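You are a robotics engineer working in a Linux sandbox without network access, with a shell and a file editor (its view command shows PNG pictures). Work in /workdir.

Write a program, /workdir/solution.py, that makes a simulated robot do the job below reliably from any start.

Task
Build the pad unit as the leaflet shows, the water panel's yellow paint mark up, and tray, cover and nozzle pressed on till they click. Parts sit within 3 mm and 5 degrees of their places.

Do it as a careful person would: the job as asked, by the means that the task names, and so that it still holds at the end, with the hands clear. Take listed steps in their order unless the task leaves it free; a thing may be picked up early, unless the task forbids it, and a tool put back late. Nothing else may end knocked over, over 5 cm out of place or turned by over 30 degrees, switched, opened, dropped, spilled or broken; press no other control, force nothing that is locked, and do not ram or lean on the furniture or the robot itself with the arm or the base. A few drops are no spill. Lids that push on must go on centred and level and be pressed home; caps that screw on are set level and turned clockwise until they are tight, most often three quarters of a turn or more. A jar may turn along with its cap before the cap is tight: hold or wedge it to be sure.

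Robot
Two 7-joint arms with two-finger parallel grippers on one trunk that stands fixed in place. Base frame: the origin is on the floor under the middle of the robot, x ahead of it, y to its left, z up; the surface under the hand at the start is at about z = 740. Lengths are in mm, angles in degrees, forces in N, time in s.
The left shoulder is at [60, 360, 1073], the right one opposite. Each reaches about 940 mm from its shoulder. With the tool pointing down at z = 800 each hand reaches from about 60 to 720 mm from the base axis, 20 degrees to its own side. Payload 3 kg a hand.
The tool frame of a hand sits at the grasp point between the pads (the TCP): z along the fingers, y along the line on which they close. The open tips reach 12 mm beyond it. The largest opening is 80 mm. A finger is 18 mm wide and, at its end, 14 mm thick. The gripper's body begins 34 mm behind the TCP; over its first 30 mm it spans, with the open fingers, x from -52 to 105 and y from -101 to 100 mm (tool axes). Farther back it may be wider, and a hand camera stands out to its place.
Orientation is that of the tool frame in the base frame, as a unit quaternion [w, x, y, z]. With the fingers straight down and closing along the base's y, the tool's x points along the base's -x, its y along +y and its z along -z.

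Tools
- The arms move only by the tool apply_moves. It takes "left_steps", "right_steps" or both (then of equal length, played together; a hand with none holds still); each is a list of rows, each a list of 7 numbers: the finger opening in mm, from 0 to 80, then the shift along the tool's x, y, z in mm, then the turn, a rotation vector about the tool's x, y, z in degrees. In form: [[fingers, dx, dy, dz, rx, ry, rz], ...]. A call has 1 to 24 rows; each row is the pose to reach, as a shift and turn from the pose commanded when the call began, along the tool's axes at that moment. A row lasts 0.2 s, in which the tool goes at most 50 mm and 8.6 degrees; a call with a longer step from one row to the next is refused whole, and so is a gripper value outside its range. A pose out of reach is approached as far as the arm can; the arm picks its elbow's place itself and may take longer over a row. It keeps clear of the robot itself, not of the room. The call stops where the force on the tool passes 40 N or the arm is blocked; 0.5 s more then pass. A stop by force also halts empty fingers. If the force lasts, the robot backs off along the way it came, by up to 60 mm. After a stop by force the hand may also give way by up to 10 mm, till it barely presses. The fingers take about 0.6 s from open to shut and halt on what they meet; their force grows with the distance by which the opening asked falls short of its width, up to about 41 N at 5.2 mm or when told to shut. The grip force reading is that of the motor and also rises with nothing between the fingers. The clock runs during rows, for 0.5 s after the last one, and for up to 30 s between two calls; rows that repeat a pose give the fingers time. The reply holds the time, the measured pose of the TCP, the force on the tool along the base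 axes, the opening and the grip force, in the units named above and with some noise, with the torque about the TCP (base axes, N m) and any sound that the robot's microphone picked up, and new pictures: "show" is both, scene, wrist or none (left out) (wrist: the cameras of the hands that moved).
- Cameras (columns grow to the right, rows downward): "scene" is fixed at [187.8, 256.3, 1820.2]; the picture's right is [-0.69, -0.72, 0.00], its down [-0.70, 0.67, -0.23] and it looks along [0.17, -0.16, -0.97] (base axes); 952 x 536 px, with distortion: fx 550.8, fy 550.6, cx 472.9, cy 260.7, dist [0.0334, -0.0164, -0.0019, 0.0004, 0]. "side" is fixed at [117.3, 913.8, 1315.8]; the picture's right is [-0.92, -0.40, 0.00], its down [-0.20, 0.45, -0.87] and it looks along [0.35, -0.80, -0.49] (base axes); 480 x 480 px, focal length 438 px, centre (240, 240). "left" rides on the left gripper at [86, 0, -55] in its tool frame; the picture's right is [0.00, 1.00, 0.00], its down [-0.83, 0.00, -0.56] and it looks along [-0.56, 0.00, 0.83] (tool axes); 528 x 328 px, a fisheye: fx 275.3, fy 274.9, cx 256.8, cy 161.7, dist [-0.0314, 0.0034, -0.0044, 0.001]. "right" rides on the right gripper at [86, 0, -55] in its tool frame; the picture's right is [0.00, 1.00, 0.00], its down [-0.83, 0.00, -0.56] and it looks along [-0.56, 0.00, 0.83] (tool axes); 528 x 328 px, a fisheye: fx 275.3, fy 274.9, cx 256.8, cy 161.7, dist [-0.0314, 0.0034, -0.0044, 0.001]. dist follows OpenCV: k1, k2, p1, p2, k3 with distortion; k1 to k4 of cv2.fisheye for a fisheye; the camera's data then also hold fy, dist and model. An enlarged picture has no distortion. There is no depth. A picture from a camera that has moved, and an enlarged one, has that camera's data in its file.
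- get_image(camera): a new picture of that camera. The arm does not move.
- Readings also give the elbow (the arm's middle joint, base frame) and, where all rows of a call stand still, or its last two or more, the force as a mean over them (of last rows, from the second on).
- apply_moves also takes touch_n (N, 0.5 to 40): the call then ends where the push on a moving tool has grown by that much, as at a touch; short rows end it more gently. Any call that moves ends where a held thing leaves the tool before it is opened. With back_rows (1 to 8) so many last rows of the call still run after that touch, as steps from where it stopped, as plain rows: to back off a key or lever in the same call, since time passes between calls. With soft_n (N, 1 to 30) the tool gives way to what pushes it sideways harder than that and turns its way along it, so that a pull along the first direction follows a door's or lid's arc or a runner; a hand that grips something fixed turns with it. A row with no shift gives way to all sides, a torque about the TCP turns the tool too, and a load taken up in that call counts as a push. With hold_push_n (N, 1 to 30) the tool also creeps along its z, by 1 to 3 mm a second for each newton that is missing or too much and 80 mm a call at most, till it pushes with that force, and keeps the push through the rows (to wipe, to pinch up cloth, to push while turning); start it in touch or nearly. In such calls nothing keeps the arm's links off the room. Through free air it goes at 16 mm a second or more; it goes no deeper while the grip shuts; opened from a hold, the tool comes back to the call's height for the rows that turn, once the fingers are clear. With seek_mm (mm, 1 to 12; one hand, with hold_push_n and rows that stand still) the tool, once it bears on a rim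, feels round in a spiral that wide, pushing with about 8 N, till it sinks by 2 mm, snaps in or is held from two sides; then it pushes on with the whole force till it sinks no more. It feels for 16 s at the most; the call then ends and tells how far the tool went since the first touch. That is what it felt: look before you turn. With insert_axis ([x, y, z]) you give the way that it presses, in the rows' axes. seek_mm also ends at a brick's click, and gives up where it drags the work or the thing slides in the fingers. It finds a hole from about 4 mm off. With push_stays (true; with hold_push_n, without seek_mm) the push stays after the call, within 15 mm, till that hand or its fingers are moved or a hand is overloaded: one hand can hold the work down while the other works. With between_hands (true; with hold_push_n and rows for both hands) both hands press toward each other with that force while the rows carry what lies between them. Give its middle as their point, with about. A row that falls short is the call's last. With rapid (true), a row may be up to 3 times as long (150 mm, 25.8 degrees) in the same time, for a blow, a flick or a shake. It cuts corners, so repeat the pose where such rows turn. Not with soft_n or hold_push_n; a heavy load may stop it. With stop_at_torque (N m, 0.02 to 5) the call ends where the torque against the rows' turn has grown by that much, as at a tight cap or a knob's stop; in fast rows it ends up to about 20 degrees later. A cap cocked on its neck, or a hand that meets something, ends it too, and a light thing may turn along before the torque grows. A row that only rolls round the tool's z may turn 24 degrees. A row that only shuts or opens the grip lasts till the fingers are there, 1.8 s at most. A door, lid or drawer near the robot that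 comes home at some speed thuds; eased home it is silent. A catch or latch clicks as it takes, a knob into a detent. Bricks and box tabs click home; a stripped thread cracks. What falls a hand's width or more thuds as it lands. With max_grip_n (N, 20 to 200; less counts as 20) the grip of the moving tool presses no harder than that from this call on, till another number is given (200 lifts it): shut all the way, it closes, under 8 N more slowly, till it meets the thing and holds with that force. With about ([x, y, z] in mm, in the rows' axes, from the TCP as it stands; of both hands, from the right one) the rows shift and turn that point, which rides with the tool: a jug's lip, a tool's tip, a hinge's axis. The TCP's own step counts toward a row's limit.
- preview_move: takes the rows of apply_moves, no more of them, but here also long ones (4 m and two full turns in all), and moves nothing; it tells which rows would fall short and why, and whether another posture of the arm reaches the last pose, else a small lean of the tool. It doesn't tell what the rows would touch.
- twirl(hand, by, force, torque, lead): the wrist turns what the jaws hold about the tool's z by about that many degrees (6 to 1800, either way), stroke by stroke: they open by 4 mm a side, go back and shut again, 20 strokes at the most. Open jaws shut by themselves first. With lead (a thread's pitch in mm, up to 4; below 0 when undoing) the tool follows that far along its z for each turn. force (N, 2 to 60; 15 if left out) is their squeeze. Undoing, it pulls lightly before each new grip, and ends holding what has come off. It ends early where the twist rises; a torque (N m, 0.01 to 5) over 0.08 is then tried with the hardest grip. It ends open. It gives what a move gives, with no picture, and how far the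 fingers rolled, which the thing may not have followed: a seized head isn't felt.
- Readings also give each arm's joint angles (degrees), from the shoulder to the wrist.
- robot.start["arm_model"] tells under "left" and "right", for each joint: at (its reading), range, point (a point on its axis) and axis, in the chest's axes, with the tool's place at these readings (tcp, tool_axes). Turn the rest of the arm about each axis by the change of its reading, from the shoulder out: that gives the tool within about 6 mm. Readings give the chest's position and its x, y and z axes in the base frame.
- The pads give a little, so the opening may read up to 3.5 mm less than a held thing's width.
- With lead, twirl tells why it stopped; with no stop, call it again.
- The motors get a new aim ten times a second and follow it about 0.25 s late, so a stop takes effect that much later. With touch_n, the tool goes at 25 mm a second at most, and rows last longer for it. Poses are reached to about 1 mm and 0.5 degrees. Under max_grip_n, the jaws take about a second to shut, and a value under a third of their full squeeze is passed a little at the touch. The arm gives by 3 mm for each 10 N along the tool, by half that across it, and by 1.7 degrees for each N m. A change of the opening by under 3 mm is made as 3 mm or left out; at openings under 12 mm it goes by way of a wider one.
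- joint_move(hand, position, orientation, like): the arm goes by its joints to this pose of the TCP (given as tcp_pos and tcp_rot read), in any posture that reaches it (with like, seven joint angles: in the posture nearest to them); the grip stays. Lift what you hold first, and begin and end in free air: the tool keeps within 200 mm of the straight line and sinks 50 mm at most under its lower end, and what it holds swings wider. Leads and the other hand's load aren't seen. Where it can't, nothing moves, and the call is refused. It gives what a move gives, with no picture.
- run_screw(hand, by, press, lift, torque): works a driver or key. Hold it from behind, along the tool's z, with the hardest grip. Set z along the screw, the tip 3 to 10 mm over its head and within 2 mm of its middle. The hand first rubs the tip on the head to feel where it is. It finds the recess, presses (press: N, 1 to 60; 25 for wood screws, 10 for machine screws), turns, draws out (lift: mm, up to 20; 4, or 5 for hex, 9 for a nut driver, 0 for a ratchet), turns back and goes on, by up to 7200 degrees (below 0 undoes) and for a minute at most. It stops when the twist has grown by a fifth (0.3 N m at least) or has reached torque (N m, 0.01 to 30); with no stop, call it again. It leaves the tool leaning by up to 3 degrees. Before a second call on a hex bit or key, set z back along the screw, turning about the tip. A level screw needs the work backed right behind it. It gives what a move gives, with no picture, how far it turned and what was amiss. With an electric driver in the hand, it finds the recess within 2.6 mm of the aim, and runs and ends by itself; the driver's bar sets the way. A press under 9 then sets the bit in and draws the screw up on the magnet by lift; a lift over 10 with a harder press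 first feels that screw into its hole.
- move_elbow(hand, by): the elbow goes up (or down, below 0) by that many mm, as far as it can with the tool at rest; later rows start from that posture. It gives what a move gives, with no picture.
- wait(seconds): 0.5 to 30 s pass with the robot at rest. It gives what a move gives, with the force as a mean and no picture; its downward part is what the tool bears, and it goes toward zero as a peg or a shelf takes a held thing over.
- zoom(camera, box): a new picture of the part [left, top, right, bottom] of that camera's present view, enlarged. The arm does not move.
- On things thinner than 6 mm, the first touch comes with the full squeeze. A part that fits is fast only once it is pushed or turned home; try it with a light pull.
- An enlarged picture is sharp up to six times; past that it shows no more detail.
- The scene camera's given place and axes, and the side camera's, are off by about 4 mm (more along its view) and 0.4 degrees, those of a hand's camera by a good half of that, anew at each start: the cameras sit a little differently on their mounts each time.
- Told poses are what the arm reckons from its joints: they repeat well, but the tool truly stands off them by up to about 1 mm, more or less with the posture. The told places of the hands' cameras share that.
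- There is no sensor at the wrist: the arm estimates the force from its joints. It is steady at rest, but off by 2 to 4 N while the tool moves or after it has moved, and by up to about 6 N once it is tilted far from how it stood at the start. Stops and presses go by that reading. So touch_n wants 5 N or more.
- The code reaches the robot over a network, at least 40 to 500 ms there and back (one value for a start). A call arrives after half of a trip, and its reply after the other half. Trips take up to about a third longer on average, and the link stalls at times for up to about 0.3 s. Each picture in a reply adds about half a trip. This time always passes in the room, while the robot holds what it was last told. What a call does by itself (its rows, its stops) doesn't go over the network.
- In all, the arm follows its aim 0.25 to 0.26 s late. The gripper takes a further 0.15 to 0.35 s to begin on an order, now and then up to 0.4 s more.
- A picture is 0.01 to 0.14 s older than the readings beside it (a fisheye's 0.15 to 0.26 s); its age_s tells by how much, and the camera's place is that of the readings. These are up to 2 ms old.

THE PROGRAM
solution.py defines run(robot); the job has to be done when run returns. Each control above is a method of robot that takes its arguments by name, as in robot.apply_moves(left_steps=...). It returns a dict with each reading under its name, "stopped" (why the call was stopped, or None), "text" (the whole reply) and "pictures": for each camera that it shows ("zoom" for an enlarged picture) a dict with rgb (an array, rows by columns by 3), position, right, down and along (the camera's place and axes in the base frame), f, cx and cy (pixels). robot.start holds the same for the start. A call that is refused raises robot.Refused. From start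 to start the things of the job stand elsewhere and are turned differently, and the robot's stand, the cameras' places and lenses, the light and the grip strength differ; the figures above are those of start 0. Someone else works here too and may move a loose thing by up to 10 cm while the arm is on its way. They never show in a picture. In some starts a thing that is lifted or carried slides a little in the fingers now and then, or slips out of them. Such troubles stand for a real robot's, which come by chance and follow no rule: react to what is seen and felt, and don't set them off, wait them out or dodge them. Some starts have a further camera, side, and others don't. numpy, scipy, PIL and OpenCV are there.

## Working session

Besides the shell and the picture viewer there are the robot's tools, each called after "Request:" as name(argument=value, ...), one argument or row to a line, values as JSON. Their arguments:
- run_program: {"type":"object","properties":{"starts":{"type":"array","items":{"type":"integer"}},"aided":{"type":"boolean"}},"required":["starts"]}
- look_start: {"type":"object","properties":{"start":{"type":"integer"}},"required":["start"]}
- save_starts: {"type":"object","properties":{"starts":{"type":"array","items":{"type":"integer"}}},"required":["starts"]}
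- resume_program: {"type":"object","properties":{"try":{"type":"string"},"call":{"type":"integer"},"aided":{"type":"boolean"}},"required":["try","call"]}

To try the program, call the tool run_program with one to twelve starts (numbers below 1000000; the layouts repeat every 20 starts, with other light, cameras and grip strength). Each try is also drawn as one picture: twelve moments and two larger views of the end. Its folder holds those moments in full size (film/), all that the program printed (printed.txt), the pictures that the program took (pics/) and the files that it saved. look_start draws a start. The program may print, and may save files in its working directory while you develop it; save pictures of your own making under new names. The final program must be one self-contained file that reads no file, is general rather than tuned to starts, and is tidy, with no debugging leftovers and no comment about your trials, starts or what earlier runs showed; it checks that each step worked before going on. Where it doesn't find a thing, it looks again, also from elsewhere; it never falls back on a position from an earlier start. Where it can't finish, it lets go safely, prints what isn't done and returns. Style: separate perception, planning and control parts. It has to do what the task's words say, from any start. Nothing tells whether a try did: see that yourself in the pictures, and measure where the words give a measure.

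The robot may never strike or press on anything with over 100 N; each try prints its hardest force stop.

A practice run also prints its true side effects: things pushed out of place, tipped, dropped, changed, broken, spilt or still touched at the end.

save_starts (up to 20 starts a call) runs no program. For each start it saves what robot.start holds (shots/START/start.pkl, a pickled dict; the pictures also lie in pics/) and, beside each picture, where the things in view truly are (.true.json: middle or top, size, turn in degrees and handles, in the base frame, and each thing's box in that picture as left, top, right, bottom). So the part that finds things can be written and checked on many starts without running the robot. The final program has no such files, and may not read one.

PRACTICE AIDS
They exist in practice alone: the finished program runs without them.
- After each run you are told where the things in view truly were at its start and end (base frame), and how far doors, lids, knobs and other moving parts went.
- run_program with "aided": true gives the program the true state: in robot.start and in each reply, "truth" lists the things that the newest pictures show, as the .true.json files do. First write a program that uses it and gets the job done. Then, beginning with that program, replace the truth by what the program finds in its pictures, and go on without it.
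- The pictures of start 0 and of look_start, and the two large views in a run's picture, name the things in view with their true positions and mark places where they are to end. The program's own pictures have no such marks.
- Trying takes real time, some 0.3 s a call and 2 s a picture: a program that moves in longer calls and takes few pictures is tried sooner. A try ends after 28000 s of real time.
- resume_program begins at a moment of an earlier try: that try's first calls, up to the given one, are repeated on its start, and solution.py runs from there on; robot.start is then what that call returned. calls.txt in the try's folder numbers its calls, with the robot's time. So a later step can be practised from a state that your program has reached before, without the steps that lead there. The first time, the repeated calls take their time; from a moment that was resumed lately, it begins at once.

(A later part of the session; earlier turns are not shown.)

```bash
cd /workdir && cat src/30_kit.py && cat src/50_planning.py
```

```text
# ==================================================================================================
# The model of the kit. Each part's own axes are those that it has in the finished unit: z up,
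# y along the base, x to the base's far side.
# ==================================================================================================

BOARD_TOP, BOARD_THICKNESS = 752.0, 12.0
BASE_ON_BOARD = shift(60, -45)
BOARD_SIZE = np.array([170.0, 420.0])
RACK = shift(0, -359)      # which holds the water panel upright
BOARD_FIXTURES = (box(52, (21, 34), (0, 30)).mirrored(Y).at(RACK)
                  + cylinder(12.5, (0, 18)).at(shift(-20, -265))
                  + box((30, 62), (135, 172), (0, 12)).mirrored(X, Y).at(BASE_ON_BOARD))
# The bench, the wall and the room beside the board, which is left to whatever stands there.
KEEP_OUT = (box((-250, 900), 1200, (-100, -BOARD_THICKNESS)) + box((460, 900), 1200, (0, 1200))
            + box((190, 460), (432, 1200), (0, 265)).mirrored(Y) + box((30, 190), (-1200, -432), (0, 145)))
# The room behind the board, which is used only where the bench is seen to be bare.
PLOTS = [box((190, 460), (y, y + 144), (0, 265)) for y in range(-432, 432, 144)]


@dataclass
class Grasp:
    tool: np.ndarray      # the tool's pose in the part's axes
    width: float
    opening: float
    cost: float = 0.0
    aside: float = 0.0    # the wide open hand stands off by this, and one finger draws the part in
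    exact: bool = True    # if not, the part may turn as the fingers close, and end up narrower
    second: bool = False  # it is for a part that already stands in the unit

    def stance(self, taking):
        """The tool's pose in the part's axes and the opening, on taking the part or leaving it."""
        if taking and self.aside:
            return self.tool @ shift(y=self.aside), 80
        return self.tool, self.opening

    @property
    def error(self):
        """How the part may sit in the fingers, in the tool's axes. One that hangs from them lies flat between them."""
        return spread((0.8, 0.2, 1), (0.15, 0.3, 0.2)) if self.second else spread((1, 0.5, 1), (0.7, 1, 0.7))

    @property
    def slip(self):
        """How it may have moved in them from one look to the next."""
        return spread((1, 0, 1), (0, 1.2, 0)) if self.second else spread((2.5, 0.3, 2.5), (0.6, 3, 0.9))


@dataclass(eq=False, repr=False)
class Part:
    name: str
    solids: Solids
    outline: Outline
    rests: tuple = (pose(),)      # how it may lie on the board, the usual way first
    seat: np.ndarray = field(default_factory=pose)      # its place in the base's axes
    turns: tuple = (0,)           # the turns about z that leave it the same
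    foot: tuple = (0, 0, 0)       # a corner with which it enters the unit
    depth: float = 0.0            # how far above its seat it first meets the unit
    play: tuple = (0.2, 0.2)      # how loosely it sits there, along x and y
    tolerance: float = 2.8        # how far from its place it may seem to be, as first put in
    clicks: bool = False
    grasps: list = ()             # to mount it
    spare_grasps: list = ()       # only to move it to where there is more room
    second_grasps: list = ()      # for the other hand, where one cannot take it all the way
    pushes: list = ()             # to press it home with the fingertips
    rim: tuple = ()               # where the fingertips set on to tip it upright, should it lie on its side
    under_grasps: list = ()       # to turn it over, should it lie upside down

    @property
    def feet(self):
        return np.array([(x, y, 1) for x in (-1, 1) for y in (-1, 1)]) * self.foot

    def lies_as_usual(self, T):
        return angle_between(T[2, :3], self.rests[0][2, :3]) < 20


def nearest_turn(part, T, other):
    """Of the poses that look the same as T, the one nearest to the other."""
    return max((T @ turn(Z, angle) for angle in part.turns), key=lambda same: np.sum(same[:3, :3] * other[:3, :3]))


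def alike(part, T, other, distance, angle):
    return bool(np.less(apart(nearest_turn(part, T, other), other), (distance, angle)).all())


def grasp_family(point, approach, closing, width, play, tilts=(0,), cost=0.0, flipped=0.0):
    """Grasps at a point, tilted about the closing line; `flipped` prices the camera's other side."""
    straight = pose(point) @ axes(approach, closing)
    return [Grasp(straight @ turn(Y, tilt) @ turn(Z, flip), width, min(width + 2 * play, 80),
                  cost + abs(tilt) / 15 + extra)
            for tilt in tilts for flip, extra in ((0, 0), (180, flipped)) if extra is not None]


def base_part():
    pan = box(50, 160, (0, 6)) + box((47, 50), 160, (0, 35)).mirrored(X) + box(50, (157, 160), (0, 35)).mirrored(Y)
    post = (box(36, (110, 145.5), (0, 45)) + box(36, (137, 145.5), (0, 105))
            + box((29.7, 36), (122, 145.5), (0, 105)).mirrored(X))
    return Part("base", pan + post.mirrored(Y), base_outline(), turns=(0, 180))


def strainer_part():
    tilts = (0, -12, 12, -20, 20, -28, 28)
    grasps = [grasp for aside, play in ((0, 8), (0, 4), (-4, 4), (4, 4))
              for grasp in grasp_family((aside, 0, 24), -Z, Y, 38, play, tilts, abs(aside) / 3 + (8 - play) / 4, None)]
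    spare = []
    for forward in (0, -2, 2):
        spare += grasp_family((2 * forward, 0, 24), -Z, Y, 38, 4, range(-45, 46, 5), abs(forward) / 3, None)
        for side in (-1, 1):
            by_wall = grasp_family((forward, 16 * side, 23), -Z, Y, 5, 3, range(-25, 26, 5), 1 + abs(forward) / 3, None)
            spare += by_wall + [replace(grasp, aside=31 * side, cost=grasp.cost + 1) for grasp in by_wall]
    spare = [replace(grasp, exact=False) for grasp in spare]
    rests = (pose(), shift(12, 0, 19) @ axes(-X, Y))
    return Part("strainer", cylinder(19, (0, 24)), strainer_outline(), rests, shift(z=6), tuple(range(0, 360, 10)),
                depth=9, play=(1, 1), grasps=grasps, spare_grasps=spare)


def frame_part():
    leg = box(28.5, (129.5, 136), (-1, 289.3)) + box((24.5, 28.5), (122, 134.5), (-1, 285.5)).mirrored(X)
    solids = leg.mirrored(Y) + box(28.5, 133, (-1, 22)) + box(19, 70, (-7, 0)) + box(8, 8, (-20, 0))
    grasps = [grasp for side in (-1, 1)
              for grasp in grasp_family((-23, side * 128.3, 112), X, -Y, 12.3, 14, (0, -15, 15), flipped=1.0)]
    return Part("frame", solids, frame_outline(), (shift(-135, 0, 28.4) @ turn(Y, 90),), shift(z=46),
                foot=(28, 135, -1), depth=60, play=(1.2, 1.2), grasps=grasps, spare_grasps=grasps)


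def panel_part():
    grasps = grasp_family((0, -106.5, 60), Y, X, 41, 14, flipped=2.0)
    second = [replace(grasp, second=True) for along in (0, -35, 35, -70, 70)
              for grasp in grasp_family((0, along, 113), -Z, X, 41, 12, (0, -12, 12, -22, 22), cost=abs(along) / 35)]
    return Part("panel", box(20.5, 126.5, 123), panel_outline(), (shift(z=126.5) @ axes(-X, -Z),), shift(z=186),
                (0, 180), (20, 126, -123), depth=272, play=(3, 1.5), tolerance=1.3, grasps=grasps, second_grasps=second)


def tray_part():
    solids = box(22.3, 127, (-50, 0)) + box(35.5, 113, (-2, 0)) + box(16.5, 132, (-2, 0))
    across = [grasp for along in (-12, 12) for grasp in grasp_family((0, along, 1), -Z, X, 70.5, 5, (0, -12, 12))]
    by_wall = [grasp for side, along in itertools.product((-28, 28), (-20, 20))
               for grasp in grasp_family((side, along, 1), -Z, X, 15, 4, (0, -12, 12))]
    pushes = grasp_family((0, 18, FINGER_TIP), -Z, X, 44, 0, (0, -12, 12))
    under = [grasp for along in (0, -20, 20) for grasp in grasp_family((0, along, -35), Z, X, 45, 8, (0, -12, 12))]
    rests = (shift(z=50), turn(Y, 180), shift(z=28) @ turn(Y, 75.5) @ shift(z=25))
    return Part("tray", solids, tray_outline(), rests, shift(z=338), foot=(22, 120, -50), depth=47, clicks=True,
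                grasps=across, spare_grasps=by_wall, pushes=pushes, rim=(21, 0, 7), under_grasps=under)


def cover_part():
    solids = box(23, 127, (-20, -17)) + box(20, 112, (-27, -20)) + cylinder(13.8, (-17, 0))
    grasps = [grasp for angle, (tilts, height) in itertools.product((0, 90, 45, -45), (((0,), -3), ((-12, 12), -1.5)))
              for grasp in grasp_family((0, 0, height), -Z, direction(angle), 27, 9, tilts, cost=abs(angle) / 60)]
    pushes = [grasp for angle in (0, 90)
              for grasp in grasp_family((0, 0, FINGER_TIP), -Z, direction(angle), 0, 0, (0, -12, 12))]
    return Part("cover", solids, cover_outline(), (shift(z=27),), shift(z=358), (0, 180), (20, 110, -27), depth=8,
                clicks=True, grasps=grasps, spare_grasps=grasps, pushes=pushes)


def nozzle_part():
    solids = cylinder(5.4, (-16, 0)) + cylinder(11, (0, 12)) + cylinder(8.4, (12, 30))
    grasps = [grasp for (tilt, height), play in itertools.product(((0, 3), (12, 4.5), (22, 5.5)), (7, 3.5))
              for grasp in grasp_family((height, 0, 22), -X, Y, 16.5, play, (-tilt,), (7 - play) / 4, flipped=3.0)]
    grasps += [grasp for angle in (0, 60, 120)
               for grasp in grasp_family((0, 0, 25), -Z, direction(angle), 16.5, 7, (0, -15, 15))]
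    slants = [(np.array([0, np.cos(a), np.sin(a)]), max(22.0, 46 * abs(np.sin(a)) + 14 * abs(np.cos(a))))
              for a in np.radians([0, -15, 15, -30, 30, -45, 45, -75, 75, 90])]
    spare = [grasp for (closing, width), tilt, forward, height
             in itertools.product(slants, range(-50, 51, 5), (0, -4, 4), (3, 6))
             for grasp in grasp_family((height + min(abs(tilt) / 8, 2), 0, 7) + forward * np.cross(X, closing), -X,
                                       closing, round(width), 4, (tilt,),
                                       3 * abs(closing[1] * closing[2]) + (abs(forward) + height - 3) / 6)]
    spare = [replace(grasp, exact=False) for grasp in spare]
    pushes = [grasp for angle in (0, 90)
              for grasp in grasp_family((0, 0, 30 + FINGER_TIP), -Z, direction(angle), 0, 0, (0, -12, 12))]
    rests = (shift(7, 0, 10) @ axes(-X, Y), shift(z=16))
    return Part("nozzle", solids, nozzle_outline(), rests, shift(z=358), tuple(range(0, 360, 60)), (0, 0, -16),
                depth=16, clicks=True, grasps=grasps, spare_grasps=spare, pushes=pushes)


BOARD = Part("board", box(*BOARD_SIZE, (-BOARD_THICKNESS, 0)), board_outline(), turns=(0, 180))
BASE, STRAINER, FRAME, PANEL = base_part(), strainer_part(), frame_part(), panel_part()
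TRAY, COVER, NOZZLE = tray_part(), cover_part(), nozzle_part()
ORDER = (STRAINER, FRAME, PANEL, TRAY, COVER, NOZZLE)
SUPPORT = {STRAINER: BASE, FRAME: BASE, PANEL: FRAME, TRAY: FRAME, COVER: TRAY, NOZZLE: COVER}


def bearers_of(part):
    """The parts by which a part's seat is known."""
    return [SUPPORT[part], *([SUPPORT[SUPPORT[part]]] if SUPPORT[part] in SUPPORT else [])]


# ==================================================================================================
# Planning
# ==================================================================================================

LEAST_GAP = 2.0
ROOMY = 30.0          # a gap that counts as plenty
TRAVEL_GAP = 22.0     # the gap kept on the way
BACK_OFF = 80.0       # how far from a grasp the hand stops to look
HOVER = 35.0          # how far above the unit a part is lined up
HAND_OVER = 112.0     # how far above its seat the panel changes hands
SET_DOWN = 60.0       # from how far above the board a part is set down
LAG = 15.0            # how far a part may stay behind the fingertips that slide it
SHORTLIST = 40        # how many candidates are worked out in full


@dataclass
class Plan:
    hand: object
    grasp: Grasp
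    cost: float
    pick: np.ndarray             # the posture before the grasp
    target: np.ndarray = None    # where the part is to go
    place: np.ndarray = None     # the posture above that place


def cheapest(plans):
    return min((plan for plan in plans if np.isfinite(plan.cost)), key=lambda plan: plan.cost, default=None)


def threading(part, grasp):
    """Poses about the unit's mouth by which a part that is held at one end goes in: first the free end,
    drawn back from its wall, then, with that end against its wall, the held one. Each sways as it does."""
    end = np.sign(grasp.tool[1, 3])
    foot = shift(0, end * part.foot[1], part.foot[2])
    stations = np.array([(5, 5, 0), (3, 5, -4), (-10, 5, -4), (-11, 3, part.play[1]), (-14, -10, part.play[1]),
                         (-15, -15, 0)])     # the heights of the free and the held end, and how far out the free one is
    steps = []
    for first, last, count, sway in zip(stations, stations[1:], (4, 24, 5, 24, 4), (0, 3, 0, 1.8, 0)):
        for n in range(1, count + 1):
            free, held, outward = first + (last - first) * n / count
            tilt = turn(X, end * np.degrees((held - free) / (2 * part.foot[1])))
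            steps.append(shift(sway * np.sin(np.pi * n / 4), -end * outward, held) @ foot @ tilt @ inv(foot))
    return steps


def righting(part, T):
    """Ways to set the fingertips beside the rim of a part that lies on its side, the shifts by which
    they then tip it over its lower edge, and where it then stands."""
    side = np.sign(T[2, 0])
    rim, edge = np.multiply(part.rim, (side, 1, 1)), np.multiply(part.foot, (-side, 0, 1))
    beside = shift(9 * side, 0, -FINGER_TIP)
    grasps = [Grasp(pose(rim) @ axes(-side * X, Y) @ turn(Y, tilt) @ beside @ turn(Z, flip), 0, 44)
              for tilt in (-15, 0, 15) for flip in (0, 180)]
    lever, axis = T[:3, :3] @ (rim - edge), np.cross(T[:3, 2], Z)
    upright = pose(apply(T, edge), (turn(axis, angle_between(T[:3, 2], Z)) @ T)[:3, :3]) @ pose(-edge)
    return grasps, [pose(apply(turn(axis, angle), lever) - lever) for angle in range(2, 60, 2)], upright


def perches(part, T):
    """Ways to hold the fingertips just above the middle of a long part, however it lies."""
    solids = part.solids.at(T)
    above = pose((*solids.middle[:2, 3], solids.corners[:, 2].max())) @ axes(-Z, T[:3, 1])
    return [Grasp(inv(T) @ above @ turn(Y, tilt) @ shift(z=-FINGER_TIP - 4) @ turn(Z, flip), 0, 44, abs(tilt) / 15)
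            for tilt in (0, -12, 12, -22, 22) for flip in (0, 180)]


class Planner:
    """Finds grasps, viewpoints and routes that keep the arms clear of everything."""

    def __init__(self, world, hands):
        self.world, self.hands = world, hands
        self.tried = []          # tool poses of grasps, so that one that fails is not chosen again and again

    def obstacles(self, hand, without=(), other_arm=True):
        solids = ROBOT_STAND
        if BASE in self.world:
            solids += self.world.solids((*without, hand.load))
            solids += sum(self.world.taken_plots, KEEP_OUT).at(self.world.board)
            if PANEL not in self.world:
                solids += PANEL.solids.at(self.world.rack)
        else:
            solids += box((250, 1200), 1200, (0, BOARD_TOP + 258))
        return solids + self.other(hand).solids() if other_arm else solids

    def other(self, hand):
        return next(other for other in self.hands if other is not hand)
< truncated lines 273-294 >
....array([starts + (ends - starts) * share for share in (0, 0.5, 0.8, 1)])
        room, cost, first = np.full(len(ends), ROOMY), np.full(len(ends), np.inf), np.zeros((len(ends), 7))
        for T, opening in itertools.product(stations[::-1], np.unique(openings)):
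            same = (openings == opening) & (room > LEAST_GAP)
            room[same] = np.minimum(room[same], obstacles.clearance(closing_solids(opening), T[same], ROOMY))

        def weigh(which, start):
            q, margin, gap = start, np.inf, room[which]
            for T in stations:
                q, reached = arm.solve(T[which], q, 5)
                margin, gap = np.minimum(margin, reached), np.minimum(gap, self.link_clearance(arm, q, obstacles))
            total = 20 / gap.clip(0.1) + 25 / margin.clip(0.1, 35) + arm.strain(q) / 2
            better = (gap > LEAST_GAP) & (margin > 5) & (total < cost[which])
            cost[which[better]], first[which[better]] = total[better], start[better]
            return (margin > -90) & ((gap < room[which] - 3) | (margin < 20))

        free = np.flatnonzero(room > LEAST_GAP)
        if len(free):
            q = self.postures(arm, starts[free])[0]
            cramped = weigh(free, q)
            for angle in (-30, -15, 15, 30) if cramped.any() else ():
                weigh(free[cramped], arm.solve(starts[free[cramped]], arm.swivelled(q[cramped], angle))[0])
        return cost, first

    def grasp_costs(self, hand, grasps, places, obstacles, lift=None):
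        """The cost and the first posture for each grasp (rows) at each of the part's places (columns).

        The hand comes along its fingers to take the part, or from `lift` mm above to leave it."""
        stances = [grasp.stance(lift is None) for grasp in grasps]
        ends = (np.array(places) @ np.array([tool for tool, _ in stances])[:, None]).reshape(-1, 4, 4)
        starts = ends @ shift(z=-BACK_OFF) if lift is None else shift(z=lift) @ ends
        openings = np.repeat([opening for _, opening in stances], len(places))
        cost, q = self.strokes(hand.arm, starts, ends, openings, obstacles)
        for tool in self.tried:
            cost += 1.5 * (np.abs((ends - tool)[:, :3] @ np.diag([25, 25, 25, 1])).max((1, 2)) < 7)
        return cost.reshape(len(grasps), -1), q.reshape(len(grasps), -1, 7)

    def equal_turns(self, part):
        """The turns that make no difference to the part as it stands."""
        upright = angle_between(self.world[part][:3, 2], Z) < 10
        return [turn(Z, angle) for angle in (part.turns if upright else (0,))]

    def seats(self, part):
        """Where the hand that picks a part up may bring it, and from how far above it comes there."""
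        stop = HAND_OVER if part.second_grasps else 0
        seat = shift(z=stop) @ self.world.seat(part)
        return [seat @ turn(Z, angle) for angle in part.turns], part.depth - stop + HOVER

    def transfer(self, part, grasps, hands, targets, lift):
        """The best way to take the part from where it is to one of the targets."""
        plans, here, turns = [], self.world[part], self.equal_turns(part)
        for hand in hands if len(targets) else ():
            obstacles = self.obstacles(hand, [part], other_arm=False)
            pick, before = self.grasp_costs(hand, grasps, [here @ same for same in turns], obstacles)
            pick += [[grasp.cost + max(0, -hand.side * grasp.tool[1, 3]) / 80] for grasp in grasps]
            best = np.transpose(np.unravel_index(pick.argsort(None)[:SHORTLIST], pick.shape))
            best = [(i, j) for i, j in best if np.isfinite(pick[i, j])]
            if best:
                turned = [replace(grasps[i], tool=turns[j] @ grasps[i].tool) for i, j in best]
                place, above = self.grasp_costs(hand, turned, targets, obstacles, lift)
                for (i, j), grasp, costs, postures in zip(best, turned, place, above):
                    costs = pick[i, j] + costs + np.abs(postures - before[i, j]).max(1) / 150
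                    k = costs.argmin()
                    plans.append(Plan(hand, grasp, costs[k], before[i, j], targets[k], postures[k]))
                    plans[-1].parts = (grasp.cost, pick[i, j] - grasp.cost, costs[k] - pick[i, j])  #D
        return cheapest(plans)

    def reach(self, part, place, grasps, hands, onward=None):
        """The best way to put a hand to a part at a place, and then, if so asked, to shift it onward.

        The other arm is taken to make way, unless it holds the part."""
        plans = []
        tools, openings = place @ np.array([grasp.tool for grasp in grasps]), [grasp.opening for grasp in grasps]
        for hand in hands:
            cost, q = self.grasp_costs(hand, grasps, [place], self.obstacles(hand, [part], self.other(hand).load))
            if onward is not None:
                obstacles = self.obstacles(hand, [part], other_arm=False)
                cost[:, 0] += self.strokes(hand.arm, tools, onward @ tools, openings, obstacles)[0]
            plans += [Plan(hand, grasp, cost[i, 0] + grasp.cost, q[i, 0]) for i, grasp in enumerate(grasps)]
        return cheapest(plans)

    def has_room(self, part, place, gap):
        """Tells whether a part would lie safely on the board at a place, with this gap about it."""
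        middle = apply(inv(self.world.board) @ place, part.solids.middle[:3, 3])
        room = self.world.solids([part]).clearance(part.solids, place[None], ROOMY)[0]
        return room > gap and (np.abs(middle[:2]) < BOARD_SIZE - ROOMY).all()

    def handling(self, part, place):
        """The best way to put a hand to a part that lies so: to lift it, or if it lies on its side, to tip it."""
        if abs(place[2, 2]) > 0.9:
            return self.reach(part, place, part.grasps if place[2, 2] > 0 else part.under_grasps, self.hands)
        grasps, arc, upright = righting(part, place)
        return self.reach(part, place, grasps, self.hands, arc[-1]) if self.has_room(part, upright, LEAST_GAP) else None

    def slide(self, part):
        """The best way to set the fingertips on a part and slide it to where it can be handled. The plan's
        target is that shift."""
        here, others, options = self.world[part], self.world.solids([part]), []
        for heading, length in itertools.product(range(0, 360, 10), (10, 20, 30, 45, 60, 90, 130, 190, 250)):
            path = np.array([pose(direction(heading) * way) for way in np.linspace(0, length + LAG, 13)])
            gaps = others.clearance(part.solids, path @ here, 2 * LEAST_GAP)
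            if gaps.min() > gaps[0] - 1 and self.has_room(part, path[-1] @ here, 3 * LEAST_GAP):
                if onward := self.handling(part, pose(direction(heading) * length) @ here):
                    options.append((onward.cost + length / 100, path[-1]))
        for _, move in sorted(options, key=lambda option: option[0]):
            if plan := self.reach(part, here, perches(part, here), self.hands, shift(z=-30) @ move):
                return replace(plan, target=move)
        return None

    def meeting(self, hand):
        """Where a hand best holds out its load, low over the board, for the other to take it from the
        opposite side; with the posture for that."""
        part, helper = hand.load, self.other(hand)
        spots = [apply(self.world.board, (x, 0, z)) * (1, 0, 1) + y * Y
                 for x in (-150, -100, -50) for y in (-150, 0, 150) for z in (150, 220, 300, 480)]
        places = np.array([pose(spot) @ turn(Z, yaw) @ axes(helper.side * Y, Z) @ turn(Z, roll)
                           for spot in spots for yaw in (-35, 0, 35) for roll in range(0, 360, 45)])
        obstacles = self.obstacles(hand, [part], other_arm=False)
        places = places[obstacles.clearance(part.solids, places, 2 * ROOMY) > ROOMY]
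        (cost,), (postures,) = self.grasp_costs(hand, [hand.grasp], places, obstacles)
        cost += places[:, 2, 3] / 100
        best = cost.argsort()[:3 * SHORTLIST]
        cost = cost[best] + self.grasp_costs(helper, part.grasps[::3], places[best], obstacles)[0].min(0)
        log('meeting', np.round(np.sort(cost)[:5], 1), np.round(places[best[cost.argmin()]], 1).tolist())  #D
        if not np.isfinite(cost.min()):
            raise Trouble(f"the {part.name} cannot be handed over")
        return places[best[cost.argmin()]], postures[best[cost.argmin()]]

    def free_places(self, part):
        """Places on the board with room about them, from which the part is easily mounted."""
        here, (targets, lift) = self.world[part], self.seats(part)
        heading = np.degrees(np.arctan2(-here[0, 1], here[1, 1]))
        places = np.array([shift(*apply(self.world.board, (x, y, 0))) @ turn(Z, heading + angle) @ part.rests[0]
                           for x in range(-120, 121, 40) for y in range(-360, 361, 40) for angle in range(0, 360, 45)])
        rim = box((170, 400), 600, (0, 99)).mirrored(X) + box(400, (420, 600), (0, 99)).mirrored(Y)
        on_board = rim.at(self.world.board).clearance(part.solids, places, 20) > 10
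        room = self.world.solids([part]).clearance(part.solids, places, 90) * on_board
        way = np.linalg.norm(places[:, :3, 3] - here[:3, 3], axis=1)
        places = [places[i] for i in np.argsort(way / 10 - room)[:2 * SHORTLIST] if room[i] > 15]
        if len(self.equal_turns(part)) > 8:
            return places
        cost = np.full(len(places), np.inf)
        for hand in self.hands if places else ():
            obstacles = self.obstacles(hand, [part], other_arm=False)
            mounting = self.grasp_costs(hand, part.grasps, targets, obstacles, lift)[0].min(1, keepdims=True)
            mounting += [[grasp.cost] for grasp in part.grasps]
            cost = np.minimum(cost, (self.grasp_costs(hand, part.grasps, places, obstacles)[0] + mounting).min(0))
        return [place for place, own in zip(places, cost) if own < cost.min() + 2]

    def viewpoints(self, hand, target, distances, elevations, judge, keep_clear=Solids()):
        """Postures from which the hand's camera looks at the target, the best first.

        `judge` gives the cost of a view by the camera's pose."""
        ways = [direction(heading, elevation) for heading in range(0, 360, 20) for elevation in elevations]
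        mounts = [turn(Z, roll) @ turn(X, -8) @ inv(CAMERA_MOUNT) for roll in (0, 90, 180, 270)]
        tools = np.array([pose(target + way * distance) @ axes(-way, Z) @ mount
                          for way in ways for distance in distances for mount in mounts])
        obstacles, moving = self.obstacles(hand) + keep_clear, hand.tool_solids()
        cost, q = np.full(len(tools), np.inf), np.zeros((len(tools), 7))
        free = np.flatnonzero(obstacles.clearance(moving, tools, ROOMY) > TRAVEL_GAP + 5)
        if len(free):
            q[free], margin = self.postures(hand.arm, tools[free])
            good = (margin > 8) & (self.link_clearance(hand.arm, q[free], obstacles) > TRAVEL_GAP + 5)
            cost[free] = np.where(good, 25 / margin.clip(1, 35) + hand.arm.strain(q[free]), np.inf)
        easier = 4 * np.arange(len(cost) // 4) + cost.reshape(-1, 4).argmin(1)
        easier = easier[np.isfinite(cost[easier])]
        cost = cost[easier] + [judge(tool @ CAMERA_MOUNT) for tool in tools[easier]]
        log('views', hand.name, len(easier), [(np.round((tools[easier[i]] @ CAMERA_MOUNT)[:3, 3] - target).astype(int).tolist(), round(float(judge(tools[easier[i]] @ CAMERA_MOUNT)), 1), round(float(cost[i]), 1)) for i in cost.argsort()[:3]])  #D
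        return q[easier[cost.argsort()]]

    def way_out(self, hand):
        """Where a short straight move takes the hand to be clear of things; None if it is clear."""
        obstacles, moving, here = self.obstacles(hand), hand.tool_solids(), hand.pose
        if self.clearance(hand.arm, hand.joints[None], moving, obstacles)[0] > TRAVEL_GAP:
            return None
        back = -here[:3, 2]
        ways = unit([back, Z, back + Z, back - X, Z - X, Z + X, back + hand.side * Y])
        tools = np.array([shift(*way * length) @ here for way in ways for length in np.linspace(5, BACK_OFF, 8)])
        q, margin = hand.arm.solve(tools, hand.joints)
        gaps = np.reshape([obstacles.clearance(moving, tools, ROOMY),
                           self.link_clearance(hand.arm, q, obstacles).clip(max=ROOMY)], (2, len(ways), -1))
        merit = (gaps.mean(2) + 10 * gaps.min(2).clip(max=LEAST_GAP)).sum(0) + 100 * (margin[7::8] > 0)
        merit[0] += 8
        return tools[8 * merit.argmax() + 7]

    def route(self, hand, goal, shunned=()):
        """Postures from the present one to the goal, with free straight lines between them that pass
        none of the shunned postures."""
        arm, obstacles, moving = hand.arm, self.obstacles(hand), hand.tool_solids()
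        nodes = np.array([hand.joints, goal])
        ends = arm.forward(nodes)[0][:, :3, 3]
        at_ends = self.clearance(arm, nodes, moving, obstacles)

        def free(a, b):
            q = np.linspace(a, b, int(np.abs(a - b).max() / 2) + 3)
            if any(np.abs(q - posture).max(1).min() < 8 for posture in shunned):
                return False
            away = np.linalg.norm(arm.forward(q)[0][:, None, :3, 3] - ends, axis=2)
            needed = np.minimum(TRAVEL_GAP, (at_ends - 1 - 0.2 * np.abs(at_ends) + 0.1 * away).min(1))
            return (self.clearance(arm, q, moving, obstacles) >= needed).all()

        if free(*nodes):
            return nodes
        sideways = (*itertools.product((0, -90, -180), (0, 140)), (60, 0), (0, -70))
        offsets = [shift(x, y * hand.side, z) for x, y in sideways for z in (0, 60, 140, 240, 340)]
        seeds = np.linspace(*nodes, 5)
        detours = np.array([offset @ T for T in arm.forward(seeds)[0] for offset in offsets])
        q, margin = arm.solve(detours, np.repeat(seeds, len(offsets), 0), 20)
        nodes = np.r_[nodes, q[(margin > 5) & (self.clearance(arm, q, moving, obstacles) > TRAVEL_GAP)]]
        tips = arm.forward(nodes)[0][:, :3, 3]
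        length = np.linalg.norm(tips[:, None] - tips, axis=2) + 2 * np.abs(nodes[:, None] - nodes).max(2) + 40
        queue, done = [(0.0, 0.0, [0])], set()
        for _ in range(2000):
            while queue and queue[0][2][-1] in done:
                heapq.heappop(queue)
            if not queue:
                break
            _, cost, path = heapq.heappop(queue)
            last = path[-1]
            if len(path) > 1 and not free(nodes[path[-2]], nodes[last]):
                continue
            if last == 1:
                return nodes[path]
            done.add(last)
            for n in set(range(len(nodes))) - done:
                so_far = cost + length[last, n]
                heapq.heappush(queue, (so_far + 1.5 * length[n, 1] * (n != 1), so_far, path + [n]))
        log('route', at_ends, len(nodes), len(done), np.round(nodes[:2]))  #D
        raise Refusal(f"no free way for the {hand.name} hand")
```

```bash
cd /workdir && cat src/44_search.py && cat src/46_eyes.py
```

```text
# ==================================================================================================
# Perception: searching the bench by colour and rough shape
# ==================================================================================================

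CELL = 3.0
GROUND = np.stack(np.meshgrid(np.arange(150, 900, CELL), np.arange(-680, 720, CELL), 0, indexing="ij"), 3)[:, :, 0]
SOFTNESS = np.array([0.3, 0.18, 0.06, 0.3])     # of the limits of a colour
EVEN = np.array([0.58, 0.08, 0.06])             # how much the tints of the bare bench vary, shadows and all
LEAST_MATCH = 0.35
LEAST_VIEW = 0.4      # the share of a part's outline that must be in view to tell whether it is there,
WHOLE_VIEW = 0.8      # and which way up it lies


class Overview:
    """A picture of the bench, with its colours taken relative to the board's wood."""

    def __init__(self, world, picture):
        self.picture, self.view = picture, world[picture.camera]
        pixels = picture.project(self.view, GROUND + BOARD_TOP * Z)
        own, shown = picture.tints(0.75), picture.shows(pixels)
        ground = look_up(own, pixels)
        warmth = ground[..., WARM]
        if BASE in world:
            self.off_board = world.off_board(GROUND)
            wooden = shown & (self.off_board < 1)
            wooden &= warmth > np.percentile(warmth[wooden], 85) - 0.15
        else:
            self.off_board = np.zeros(shown.shape)
            wooden = shown & (warmth > np.percentile(warmth, 15) + 0.3)
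        if wooden.sum() < 300:
            raise Trouble("the board is not in view")
        self.surface = GROUND + (BOARD_TOP - BOARD_THICKNESS * (self.off_board > 0))[..., None] * Z
        scale = picture.f / (self.view[2, 3] - BOARD_TOP)
        self.traits = np.dstack([own - np.median(ground[wooden], 0), picture.roughness(max(scale, 1.5))])

    def evidence(self, limits, height, known):
        """Over the ground: 1 where this colour shows at this height, -1 where another does, and 0 where
        the robot or one of the known solids is in the way."""
        inside = np.minimum(self.traits - limits[:, 0], limits[:, 1] - self.traits) / SOFTNESS
        fits = np.clip(inside + 0.5, 0, 1).prod(2).astype(np.float32)
        points, eye = GROUND + (BOARD_TOP + height) * Z, self.view[:3, 3]
        pixels = self.picture.project(self.view, points)
        sparse = points[1::3, 1::3]
        beyond = eye + (sparse - eye) * (eye[2] - BOARD_TOP) / (eye[2] - BOARD_TOP - height)
        hidden = (self.picture.screens + known).hide(eye, beyond.reshape(-1, 3)).reshape(sparse.shape[:2])
        seen = cv2.resize(1 - hidden.astype(np.float32), GROUND.shape[1::-1]) * self.picture.shows(pixels)
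        return (2 * look_up(fits, pixels)[..., 0] - 1) * seen


def stencil(body):
    """Weights that reward a colour on the body's footprint and punish it round about."""
    height = np.ptp(body.corners[:, 2])
    gap = 2 + 0.15 * min(height, 60)
    count = int((np.linalg.norm(body.corners[:, :2], axis=1).max() + gap + 15) / CELL)
    steps = np.arange(-count, count + 1) * CELL
    points = np.stack(np.meshgrid(steps, steps, -1, indexing="ij"), 3).reshape(-1, 3)
    footprint = body.hide(1e6 * Z, points, 0).reshape(len(steps), -1)
    away = ndimage.distance_transform_edt(~footprint) * CELL
    ring = (away > gap) & (away < gap + 13)
    return (footprint / footprint.sum() - 0.6 * ring / ring.sum()).astype(np.float32)


def guesses(overview, part, rest, known, count):
    """The likeliest poses of a part that lies this way up, by its colour; those on the board come first."""
    body, found, best = part.outline.body.at(rest), [], []
    top, weights = body.corners[:, 2].max(), stencil(body)
    evidence = np.mean([overview.evidence(part.outline.colour, top * share, known)
                        for share in ((0.25, 0.85) if top > 100 else (0.6,))], 0).astype(np.float32)
    period = 360 / len(part.turns) if abs(rest[2, 2]) > 0.9 else 360
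    middle = (len(weights) // 2,) * 2
    for yaw in np.linspace(0, period, int(np.ceil(period / max(130 / middle[0], 1.5))), endpoint=False):
        turned = cv2.warpAffine(weights, cv2.getRotationMatrix2D(middle, yaw, 1), weights.shape)
        match = cv2.filter2D(evidence, -1, turned, borderType=cv2.BORDER_CONSTANT) - overview.off_board / 150
        peaks = np.argwhere((match == cv2.dilate(match, np.ones((15, 15)))) & (match > LEAST_MATCH))
        found += [(match[i, j], shift(*overview.surface[i, j]) @ turn(Z, yaw) @ rest) for i, j in peaks]
    for _, T in sorted(found, key=lambda one: -one[0]):
        if not any(alike(part, either, other, 25, 35) for other in best for either in either_way(part, T)):
            best.append(T)
            DEV.setdefault('match', []).append(round(float(_), 2))  #D
        if len(best) == count:
            break
    return best


def share_in_view(world, picture, part):
    """How much of a part's outline is in a picture and not hidden by other things."""
    view, alone = world[picture.camera], World()
    alone.place(part, world[part], spread(0, 0))
    shown, whole = (visible_pieces(scene, part, view[:3, 3], screens)[0][:, 0]
                    for scene, screens in ((world, picture.screens), (alone, Solids())))
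    return picture.shows(picture.project(view, shown)).sum() / len(whole)


def is_bare(world, picture, plot):
    """Tells whether a picture shows nothing but even bench on a plot."""
    view, corners = world[picture.camera], plot.corners
    points = np.stack(np.meshgrid(*np.linspace(corners.min(0), corners.max(0), 50).T[:2], -BOARD_THICKNESS), 3)
    points = apply(world.board, points.reshape(-1, 3))
    pixels = picture.project(view, points)
    seen = picture.shows(pixels) & ~(picture.screens + world.solids().grown(8)).hide(view[:3, 3], points)
    if seen.mean() < 0.75:
        return False
    low, high = np.percentile(look_up(picture.tints(1.5), pixels[seen]), (0.5, 99.5), axis=0)
    return bool((high - low < EVEN).all())


def either_way(part, T):
    """The pose, and for a part whose ends differ by little, the same end for end."""
    return [T, T @ part.outline.reversal] if part.outline.token else [T]


def other_rests(world, part):
    """The other ways up in which a long part might lie at the same spot."""
    T = world[part]
    spot = pose((*apply(T, part.solids.middle[:3, 3])[:2], world.board[2, 3])) @ axes(Z, T[:3, 1])
    poses = [spot @ turn(Z, angle) @ rest
             for rest in part.rests for angle in ((0,) if abs(rest[2, 2]) > 0.9 else (0, 180))]
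    return [other for other in poses if angle_between(other[:3, 2], T[:3, 2]) > 20]


def distinction(world, picture, part, T):
    """How clearly the picture shows the token of a part at this pose; NaN if that place is not in view."""
    if not part.outline.token:
        return 0.0
    lines, tint = part.outline.token
    view, points = world[picture.camera], apply(T, lines)
    pixels = picture.project(view, points)
    if not picture.shows(pixels).all() or picture.screens.hide(view[:3, 3], points.reshape(-1, 3)).any():
        return np.nan
    return look_up(picture.tints(1.5), pixels)[..., tint].std(1).max()


# ==================================================================================================
# Perception: looking
# ==================================================================================================

SCENE_ERROR = spread((4, 4, 12), 0.4)
SCENE_DRIFT = spread((1.5, 1.5, 4), 0.08)          # stands for its lens's errors, from one region to the next
MOUNT_ERROR = spread((2.5, 2.5, 6), 0.22)
REST_ERROR = spread(0.3, 0.15)
ARM_BULK = 15.0                                    # by which an arm may hide more than its model does
BY_SIZE = (FRAME, PANEL, COVER, TRAY, STRAINER, NOZZLE)


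class Eyes:
    """Takes pictures and brings the world into line with them."""

    def __init__(self, link, world, hands):
        self.link, self.world, self.hands = link, world, hands
        self.lenses = link.readings["pictures"]
        self.sureness = {}       # that a part's ends have been told apart rightly
        self.mirages = []        # parts and places at which the scene camera alone is not believed
        scene = self.lenses["scene"]
        world.place("scene", pose(scene["position"]) @ axes(scene["along"], np.array(scene["down"])), SCENE_ERROR)
        for hand in hands:
            world.place(hand.name, CAMERA_MOUNT, MOUNT_ERROR, hand.tool)

    def screens(self, camera):
        """What of the robot may be in a camera's way."""
        bodies = (gripper_solids(hand.width).at(hand.pose) if hand.name == camera else hand.solids(ARM_BULK)
                  for hand in self.hands)
        return sum(bodies, Solids()).grown(2)

    def size(self, camera):
        return np.array(self.lenses[camera]["rgb"].shape[1::-1], float)

    def pixels(self, camera, points):
        """Roughly where points lie in a camera's own picture, and the pixels to a millimetre there."""
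        lens, local = self.lenses[camera], apply(inv(self.world[camera]), points)
        angle = np.arctan2(np.linalg.norm(local[:, :2], axis=1), local[:, 2])[:, None]
        radius = np.tan(angle.clip(0, 1.3)) if camera == "scene" else angle
        return (unit(local[:, :2]) * radius * lens["f"] + [lens["cx"], lens["cy"]],
                lens["f"] / np.linalg.norm(local, axis=1, keepdims=True))

    def frame(self, camera, points, margin):
        """The corners of the part of a camera's picture that holds these points."""
        pixels, scale = self.pixels(camera, points)
        low = (pixels - margin * scale - 5).min(0).clip(0, self.size(camera) - 40)
        return np.array([low, (pixels + margin * scale + 5).max(0).clip(low + 40, self.size(camera))])

    def in_sight(self, camera, part):
        """The points of a part's outline that a camera should show."""
        points = visible_pieces(self.world, part, self.world[camera][:3, 3], self.screens(camera))[0][:, 0]
        pixels = self.pixels(camera, points)[0]
        return points[((pixels > 0) & (pixels < self.size(camera))).all(1)]

    def picture(self, camera, frame):
        if not self.link.at_rest:
            self.link.call("wait", seconds=0.5)
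        reply = self.link.call("zoom", camera=camera, box=np.ravel(frame).tolist())
        return Picture(reply["pictures"]["zoom"], camera, self.screens(camera))

    def track(self, pictures, parts):
        result = explain(self.world, pictures, parts)
        dev_fit(self, 'track', self.world, pictures, parts, result)  #D
        self.world.take_over(result.world)

    def follow(self, pictures, part, others, motion, frame, least=LEAST_SUPPORT):
        """Brings a part up to date that may have moved. Tells how well it shows; 0 if it does not."""
        result = follow(self.world, pictures, part, others, motion, frame, least)
        dev_fit(self, 'follow', self.world, pictures, [part, *others], result, motion, frame)  #D
        if result:
            self.world.take_over(result.world)
        return result.support[part] if result else 0.0

    def calibrate(self, hand):
        """Finds how a hand's camera sits on its mount, from the finger pads in its picture. If they show
        poorly, that is left to later pictures."""
        pads = Part("pads", Solids(), pads_outline(hand.width))
        picture = self.picture(hand.name, self.frame(hand.name, pads.outline.body.at(hand.pose).corners, 10))
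        picture.screens = Solids()
        self.world.place(pads, pose(), spread(0.1, 0), hand.tool)
        result = fit(self.world, [picture], [pads])
        dev_fit(self, 'track', self.world, [picture], [pads], result)  #D
        if result.support[pads] >= GOOD_SUPPORT:
            self.world.take_over(result.world)
        self.world.forget(pads)

    def identify(self, camera, part, candidates, least=FAIR_SUPPORT):
        """Looks closely at guessed poses of a part, and keeps the one that its edges bear out."""
        trials = []
        for guess in candidates:
            corners = part.solids.at(guess).corners
            mm, degrees = 6 + np.ptp(corners[:, 2]) / 30, 1 + 400 / np.linalg.norm(np.ptp(corners[:, :2], axis=0))
            picture = self.picture(camera, self.frame(camera, corners, 2 * mm))
            for T in either_way(part, guess):
                trial = self.world.copy()
                trial.suppose(part, T, flat(mm, degrees) + REST_ERROR)
                result = fit(trial, [picture], [part])
                dev_fit(self, 'identify', trial, [picture], [part], result)  #D
                place = result.world[part]
                support = (result.support[part] - result.world.off_board(place[:3, 3]) / 250
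                           - max(0, LEAST_VIEW - share_in_view(result.world, picture, part)))
                if camera == "scene" and self.is_mirage(part, place):
                    support = 0.0
                log('   in view %.2f support %.2f' % (share_in_view(result.world, picture, part), support))  #D
                token = np.nan_to_num(distinction(result.world, picture, part, place))
                trials.append((token, support, result.world, picture))
                log('   distinction %.3f' % trials[-1][0]) if part.outline.token else None  #D
            if max(support for _, support, *_ in trials) >= max(SURE_SUPPORT, least):
                break
        trials = [trial for trial in trials if trial[1] >= least]
        if trials:
            _, most, best, _ = max(trials, key=lambda one: one[1])
            rivals = [one for one in trials if one[1] > most - 0.15 and abs(one[2][part] - best[part])[2, 2] < 0.3]
            _, _, trial, picture = max(rivals, key=lambda one: one[:2])
            self.world.take_over(trial)
            self.sureness[part] = 0.0
            self.tell_ends(picture, part)
        return bool(trials)

    def tell_ends(self, picture, part):
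        """Turns a lying part end for end if, by all pictures so far, its token is at the other end."""
        if part.outline.reversible and part.lies_as_usual(self.world[part]):
            own, other = either_way(part, self.world[part])
            lead = distinction(self.world, picture, part, own) - distinction(self.world, picture, part, other)
            self.sureness[part] = self.sureness.get(part, 0.0) + np.nan_to_num(lead)
            log('   ends', part.name, '%.3f %.3f' % (lead, self.sureness[part]))  #D
            if self.sureness[part] < 0:
                self.sureness[part] *= -1
                self.world.suppose(part, other, flat(1, 1) + REST_ERROR)

    def disbelieve(self, part):
        """Forgets where a part lies, since it may have been mistaken for something else."""
        self.mirages.append((part, self.world[part]))
        self.world.forget(part)

    def is_mirage(self, part, place):
        return any(other is part and apart(place, T)[0] < 20 for other, T in self.mirages)

    def locate(self, camera, part):
        """Finds a lying part where it was, or nearly so. Tells whether it is there, as far as can be seen."""
        solids = part.solids.at(self.world[part])
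        picture = self.picture(camera, self.frame(camera, solids.corners, 10))
        least = FAIR_SUPPORT if np.ptp(solids.corners, axis=0).max() < 100 else LEAST_SUPPORT
        support = self.follow([picture], part, [], flat(1.5, 1), solids.middle, least)
        in_view = share_in_view(self.world, picture, part)
        if not support:
            return camera == "scene" and in_view < LEAST_VIEW
        if part is NOZZLE and support < SURE_SUPPORT:
            self.identify(camera, part, [self.world[part]])
        if part is TRAY and support < SURE_SUPPORT and camera != "scene" and in_view > WHOLE_VIEW:
            self.identify(camera, part, other_rests(self.world, part), max(support + 0.1, GOOD_SUPPORT))
        self.tell_ends(picture, part)
        return True

    def overview(self, camera):
        frame = [(0, 0), self.size(camera)]
        if BASE in self.world:
            frame = self.frame(camera, box(*BOARD_SIZE, (0, 100)).at(self.world.board).corners, 60)
        return Overview(self.world, self.picture(camera, frame))

    def find_base(self, camera):
        """Finds the board by its colour, and the base on it. Tells whether they are there."""
        boards = guesses(self.overview(camera), BOARD, pose(), Solids(), 2)
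        return self.identify(camera, BASE, [nearest_turn(BOARD, board, pose()) @ BASE_ON_BOARD for board in boards])

    def survey(self, camera, parts):
        """Looks for these loose parts, where they were or anywhere else. Returns those not found."""
        missing = [part for part in BY_SIZE if part in parts and not (part in self.world and self.locate(camera, part))]
        overview = self.overview(camera) if missing else None
        for part in missing.copy():
            others = (other.outline.body.at(self.world[other]) for other in self.world.parts if other not in missing)
            known = sum(others, Solids()).grown(3)
            anywhere = (T for rest in part.rests for T in guesses(overview, part, rest, known, 3))
            in_rack = part is PANEL and self.identify(camera, part, [self.world.rack], GOOD_SUPPORT)
            if in_rack or self.identify(camera, part, anywhere):
                missing.remove(part)
        return missing

    def register(self):
        """Finds with the hands' cameras where the board that the scene camera shows stands to the arms."""
        self.world.loosen(["scene", BASE], spread((12, 12, 0), (0, 0, 0.5)), self.world[BASE])
        whole = box(*BOARD_SIZE, (0, 260)).at(self.world.board)
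        self.track(self.close_ups([hand.name for hand in self.hands], self.world.parts, [whole], 40), self.world.parts)

    def look_behind_board(self):
        """Finds where nothing stands on the bench behind the board."""
        picture = self.picture("scene", self.frame("scene", sum(PLOTS, Solids()).at(self.world.board).corners, 0))
        self.world.taken_plots = [plot for plot in PLOTS if not is_bare(self.world, picture, plot)]
        log('plots taken', [plot.corners[0, 1] for plot in self.world.taken_plots])  #D

    def close_ups(self, cameras, parts, regions, margin):
        """Pictures of what each camera can see of the parts in the first region, and in the others
        where that shows them much larger."""
        pictures = []
        for camera in cameras:
            points, frames = np.concatenate([self.in_sight(camera, part) for part in parts]), []
            for region in regions:
                inside = points[region.distances(points).min(0) < 0]
                if len(inside) > 5:
                    frame = self.frame(camera, inside, margin)
                    if not frames or np.ptp(frames[0], axis=0).max() > 1.7 * max(np.ptp(frame, axis=0).max(), 88):
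                        frames.append(frame)
            pictures += [self.picture(camera, frame) for frame in frames]
        return pictures

    def inspect(self, cameras, part, motion, frame):
        """Finds a part again that may have moved so about this frame; at the unit, together with what is to bear it.

        Tells how well the part shows; 0 if it does not."""
        in_unit = self.world.over_seat(part)
        T, bearers = self.world[part], bearers_of(part) if in_unit else []
        regions = [part.solids.grown(55 if in_unit else 5).at(T)]
        if in_unit and part.foot[1]:
            mouth = shift(z=part.depth) @ self.world.seat(part)
            regions += [box(50, 30, 35).at(mouth @ shift(0, end * part.foot[1], part.foot[2])) for end in (-1, 1)]
        pictures = self.close_ups(cameras, [part, *bearers], regions, 8)
        for bearer in bearers:
            self.world.unsettle(bearer)
        if "scene" in cameras:
            self.world.loosen(["scene"], SCENE_DRIFT, self.world["scene"])
        return self.follow(pictures, part, bearers, motion, frame)

    def gauge_panel(self, camera):
        """Measures from straight above where the panel stands in the frame. Tells whether both ends showed."""
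        seat, bearers = self.world.seat(PANEL), bearers_of(PANEL)
        regions = [box(30, span, (123, 150)).at(seat) for span in ((-100, -138), (100, 138), 138)]
        pictures = [self.picture(camera, self.frame(camera, region.corners, 12)) for region in regions]
        for bearer in bearers:
            self.world.unsettle(bearer)
        self.track(pictures, bearers)
        near, far = (panel_end(self.world, picture, end) for picture, end in zip(pictures, (-1, 1)))
        log('gauge', near, far)  #D
        if abs(far[1] - near[1] - 247) > 4 or abs(far[0] - near[0]) > 6:
            return False
        found = self.world.seat(PANEL) @ shift(*(near + far) / 2) @ axes(Z, np.r_[far - near, 0])
        self.world.suppose(PANEL, found, flat(0.5, 0.3) + REST_ERROR)
        log('gauged', dev_truth(self.world, PANEL), dev_truth(self.world, FRAME))  #D
        return True

    def gauge_roll(self, camera):
        """Measures how far the nozzle, which is held by its round barrel, has rolled in the fingers."""
        picture = self.picture(camera, self.frame(camera, NOZZLE.solids.at(self.world[NOZZLE]).corners, 5))
        roll = nut_roll(self.world, picture)
        log('roll', roll, dev_truth(self.world, NOZZLE))  #D
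        self.world.move(NOZZLE, turn(Z, roll))
        return roll

    def judge_of_views(self, holder, helper, sink):
        """A function that tells how much doubt a view from the helper would leave about the held part's
        feet, once the holder has gone down by `sink` mm."""
        part, trial, down = holder.load, self.world.copy(), shift(z=-sink)
        parts, screens = [part, *bearers_of(part)], holder.solids(ARM_BULK).grown(2).at(down)
        trial.local[trial.carrier[holder.tool]] = down @ holder.told
        trial.loosen([part], holder.grasp.slip, trial[holder.tool])
        trial.loosen([SUPPORT[part]], flat(1, 0.3), trial[SUPPORT[part]])
        trial = foresee(trial, trial[holder.name], gripper_solids(holder.width).grown(2).at(trial[holder.tool]), parts)
        fingers = gripper_solids(helper.width).grown(2).at(inv(CAMERA_MOUNT))
        feet = apply(trial[part], part.feet)

        def judge(view):
            doubt = foresee(trial, view, screens + fingers.at(view), parts).doubt(part, SUPPORT[part], feet)
            return np.linalg.norm(doubt * [1, 1, 0.5])
        return judge
```

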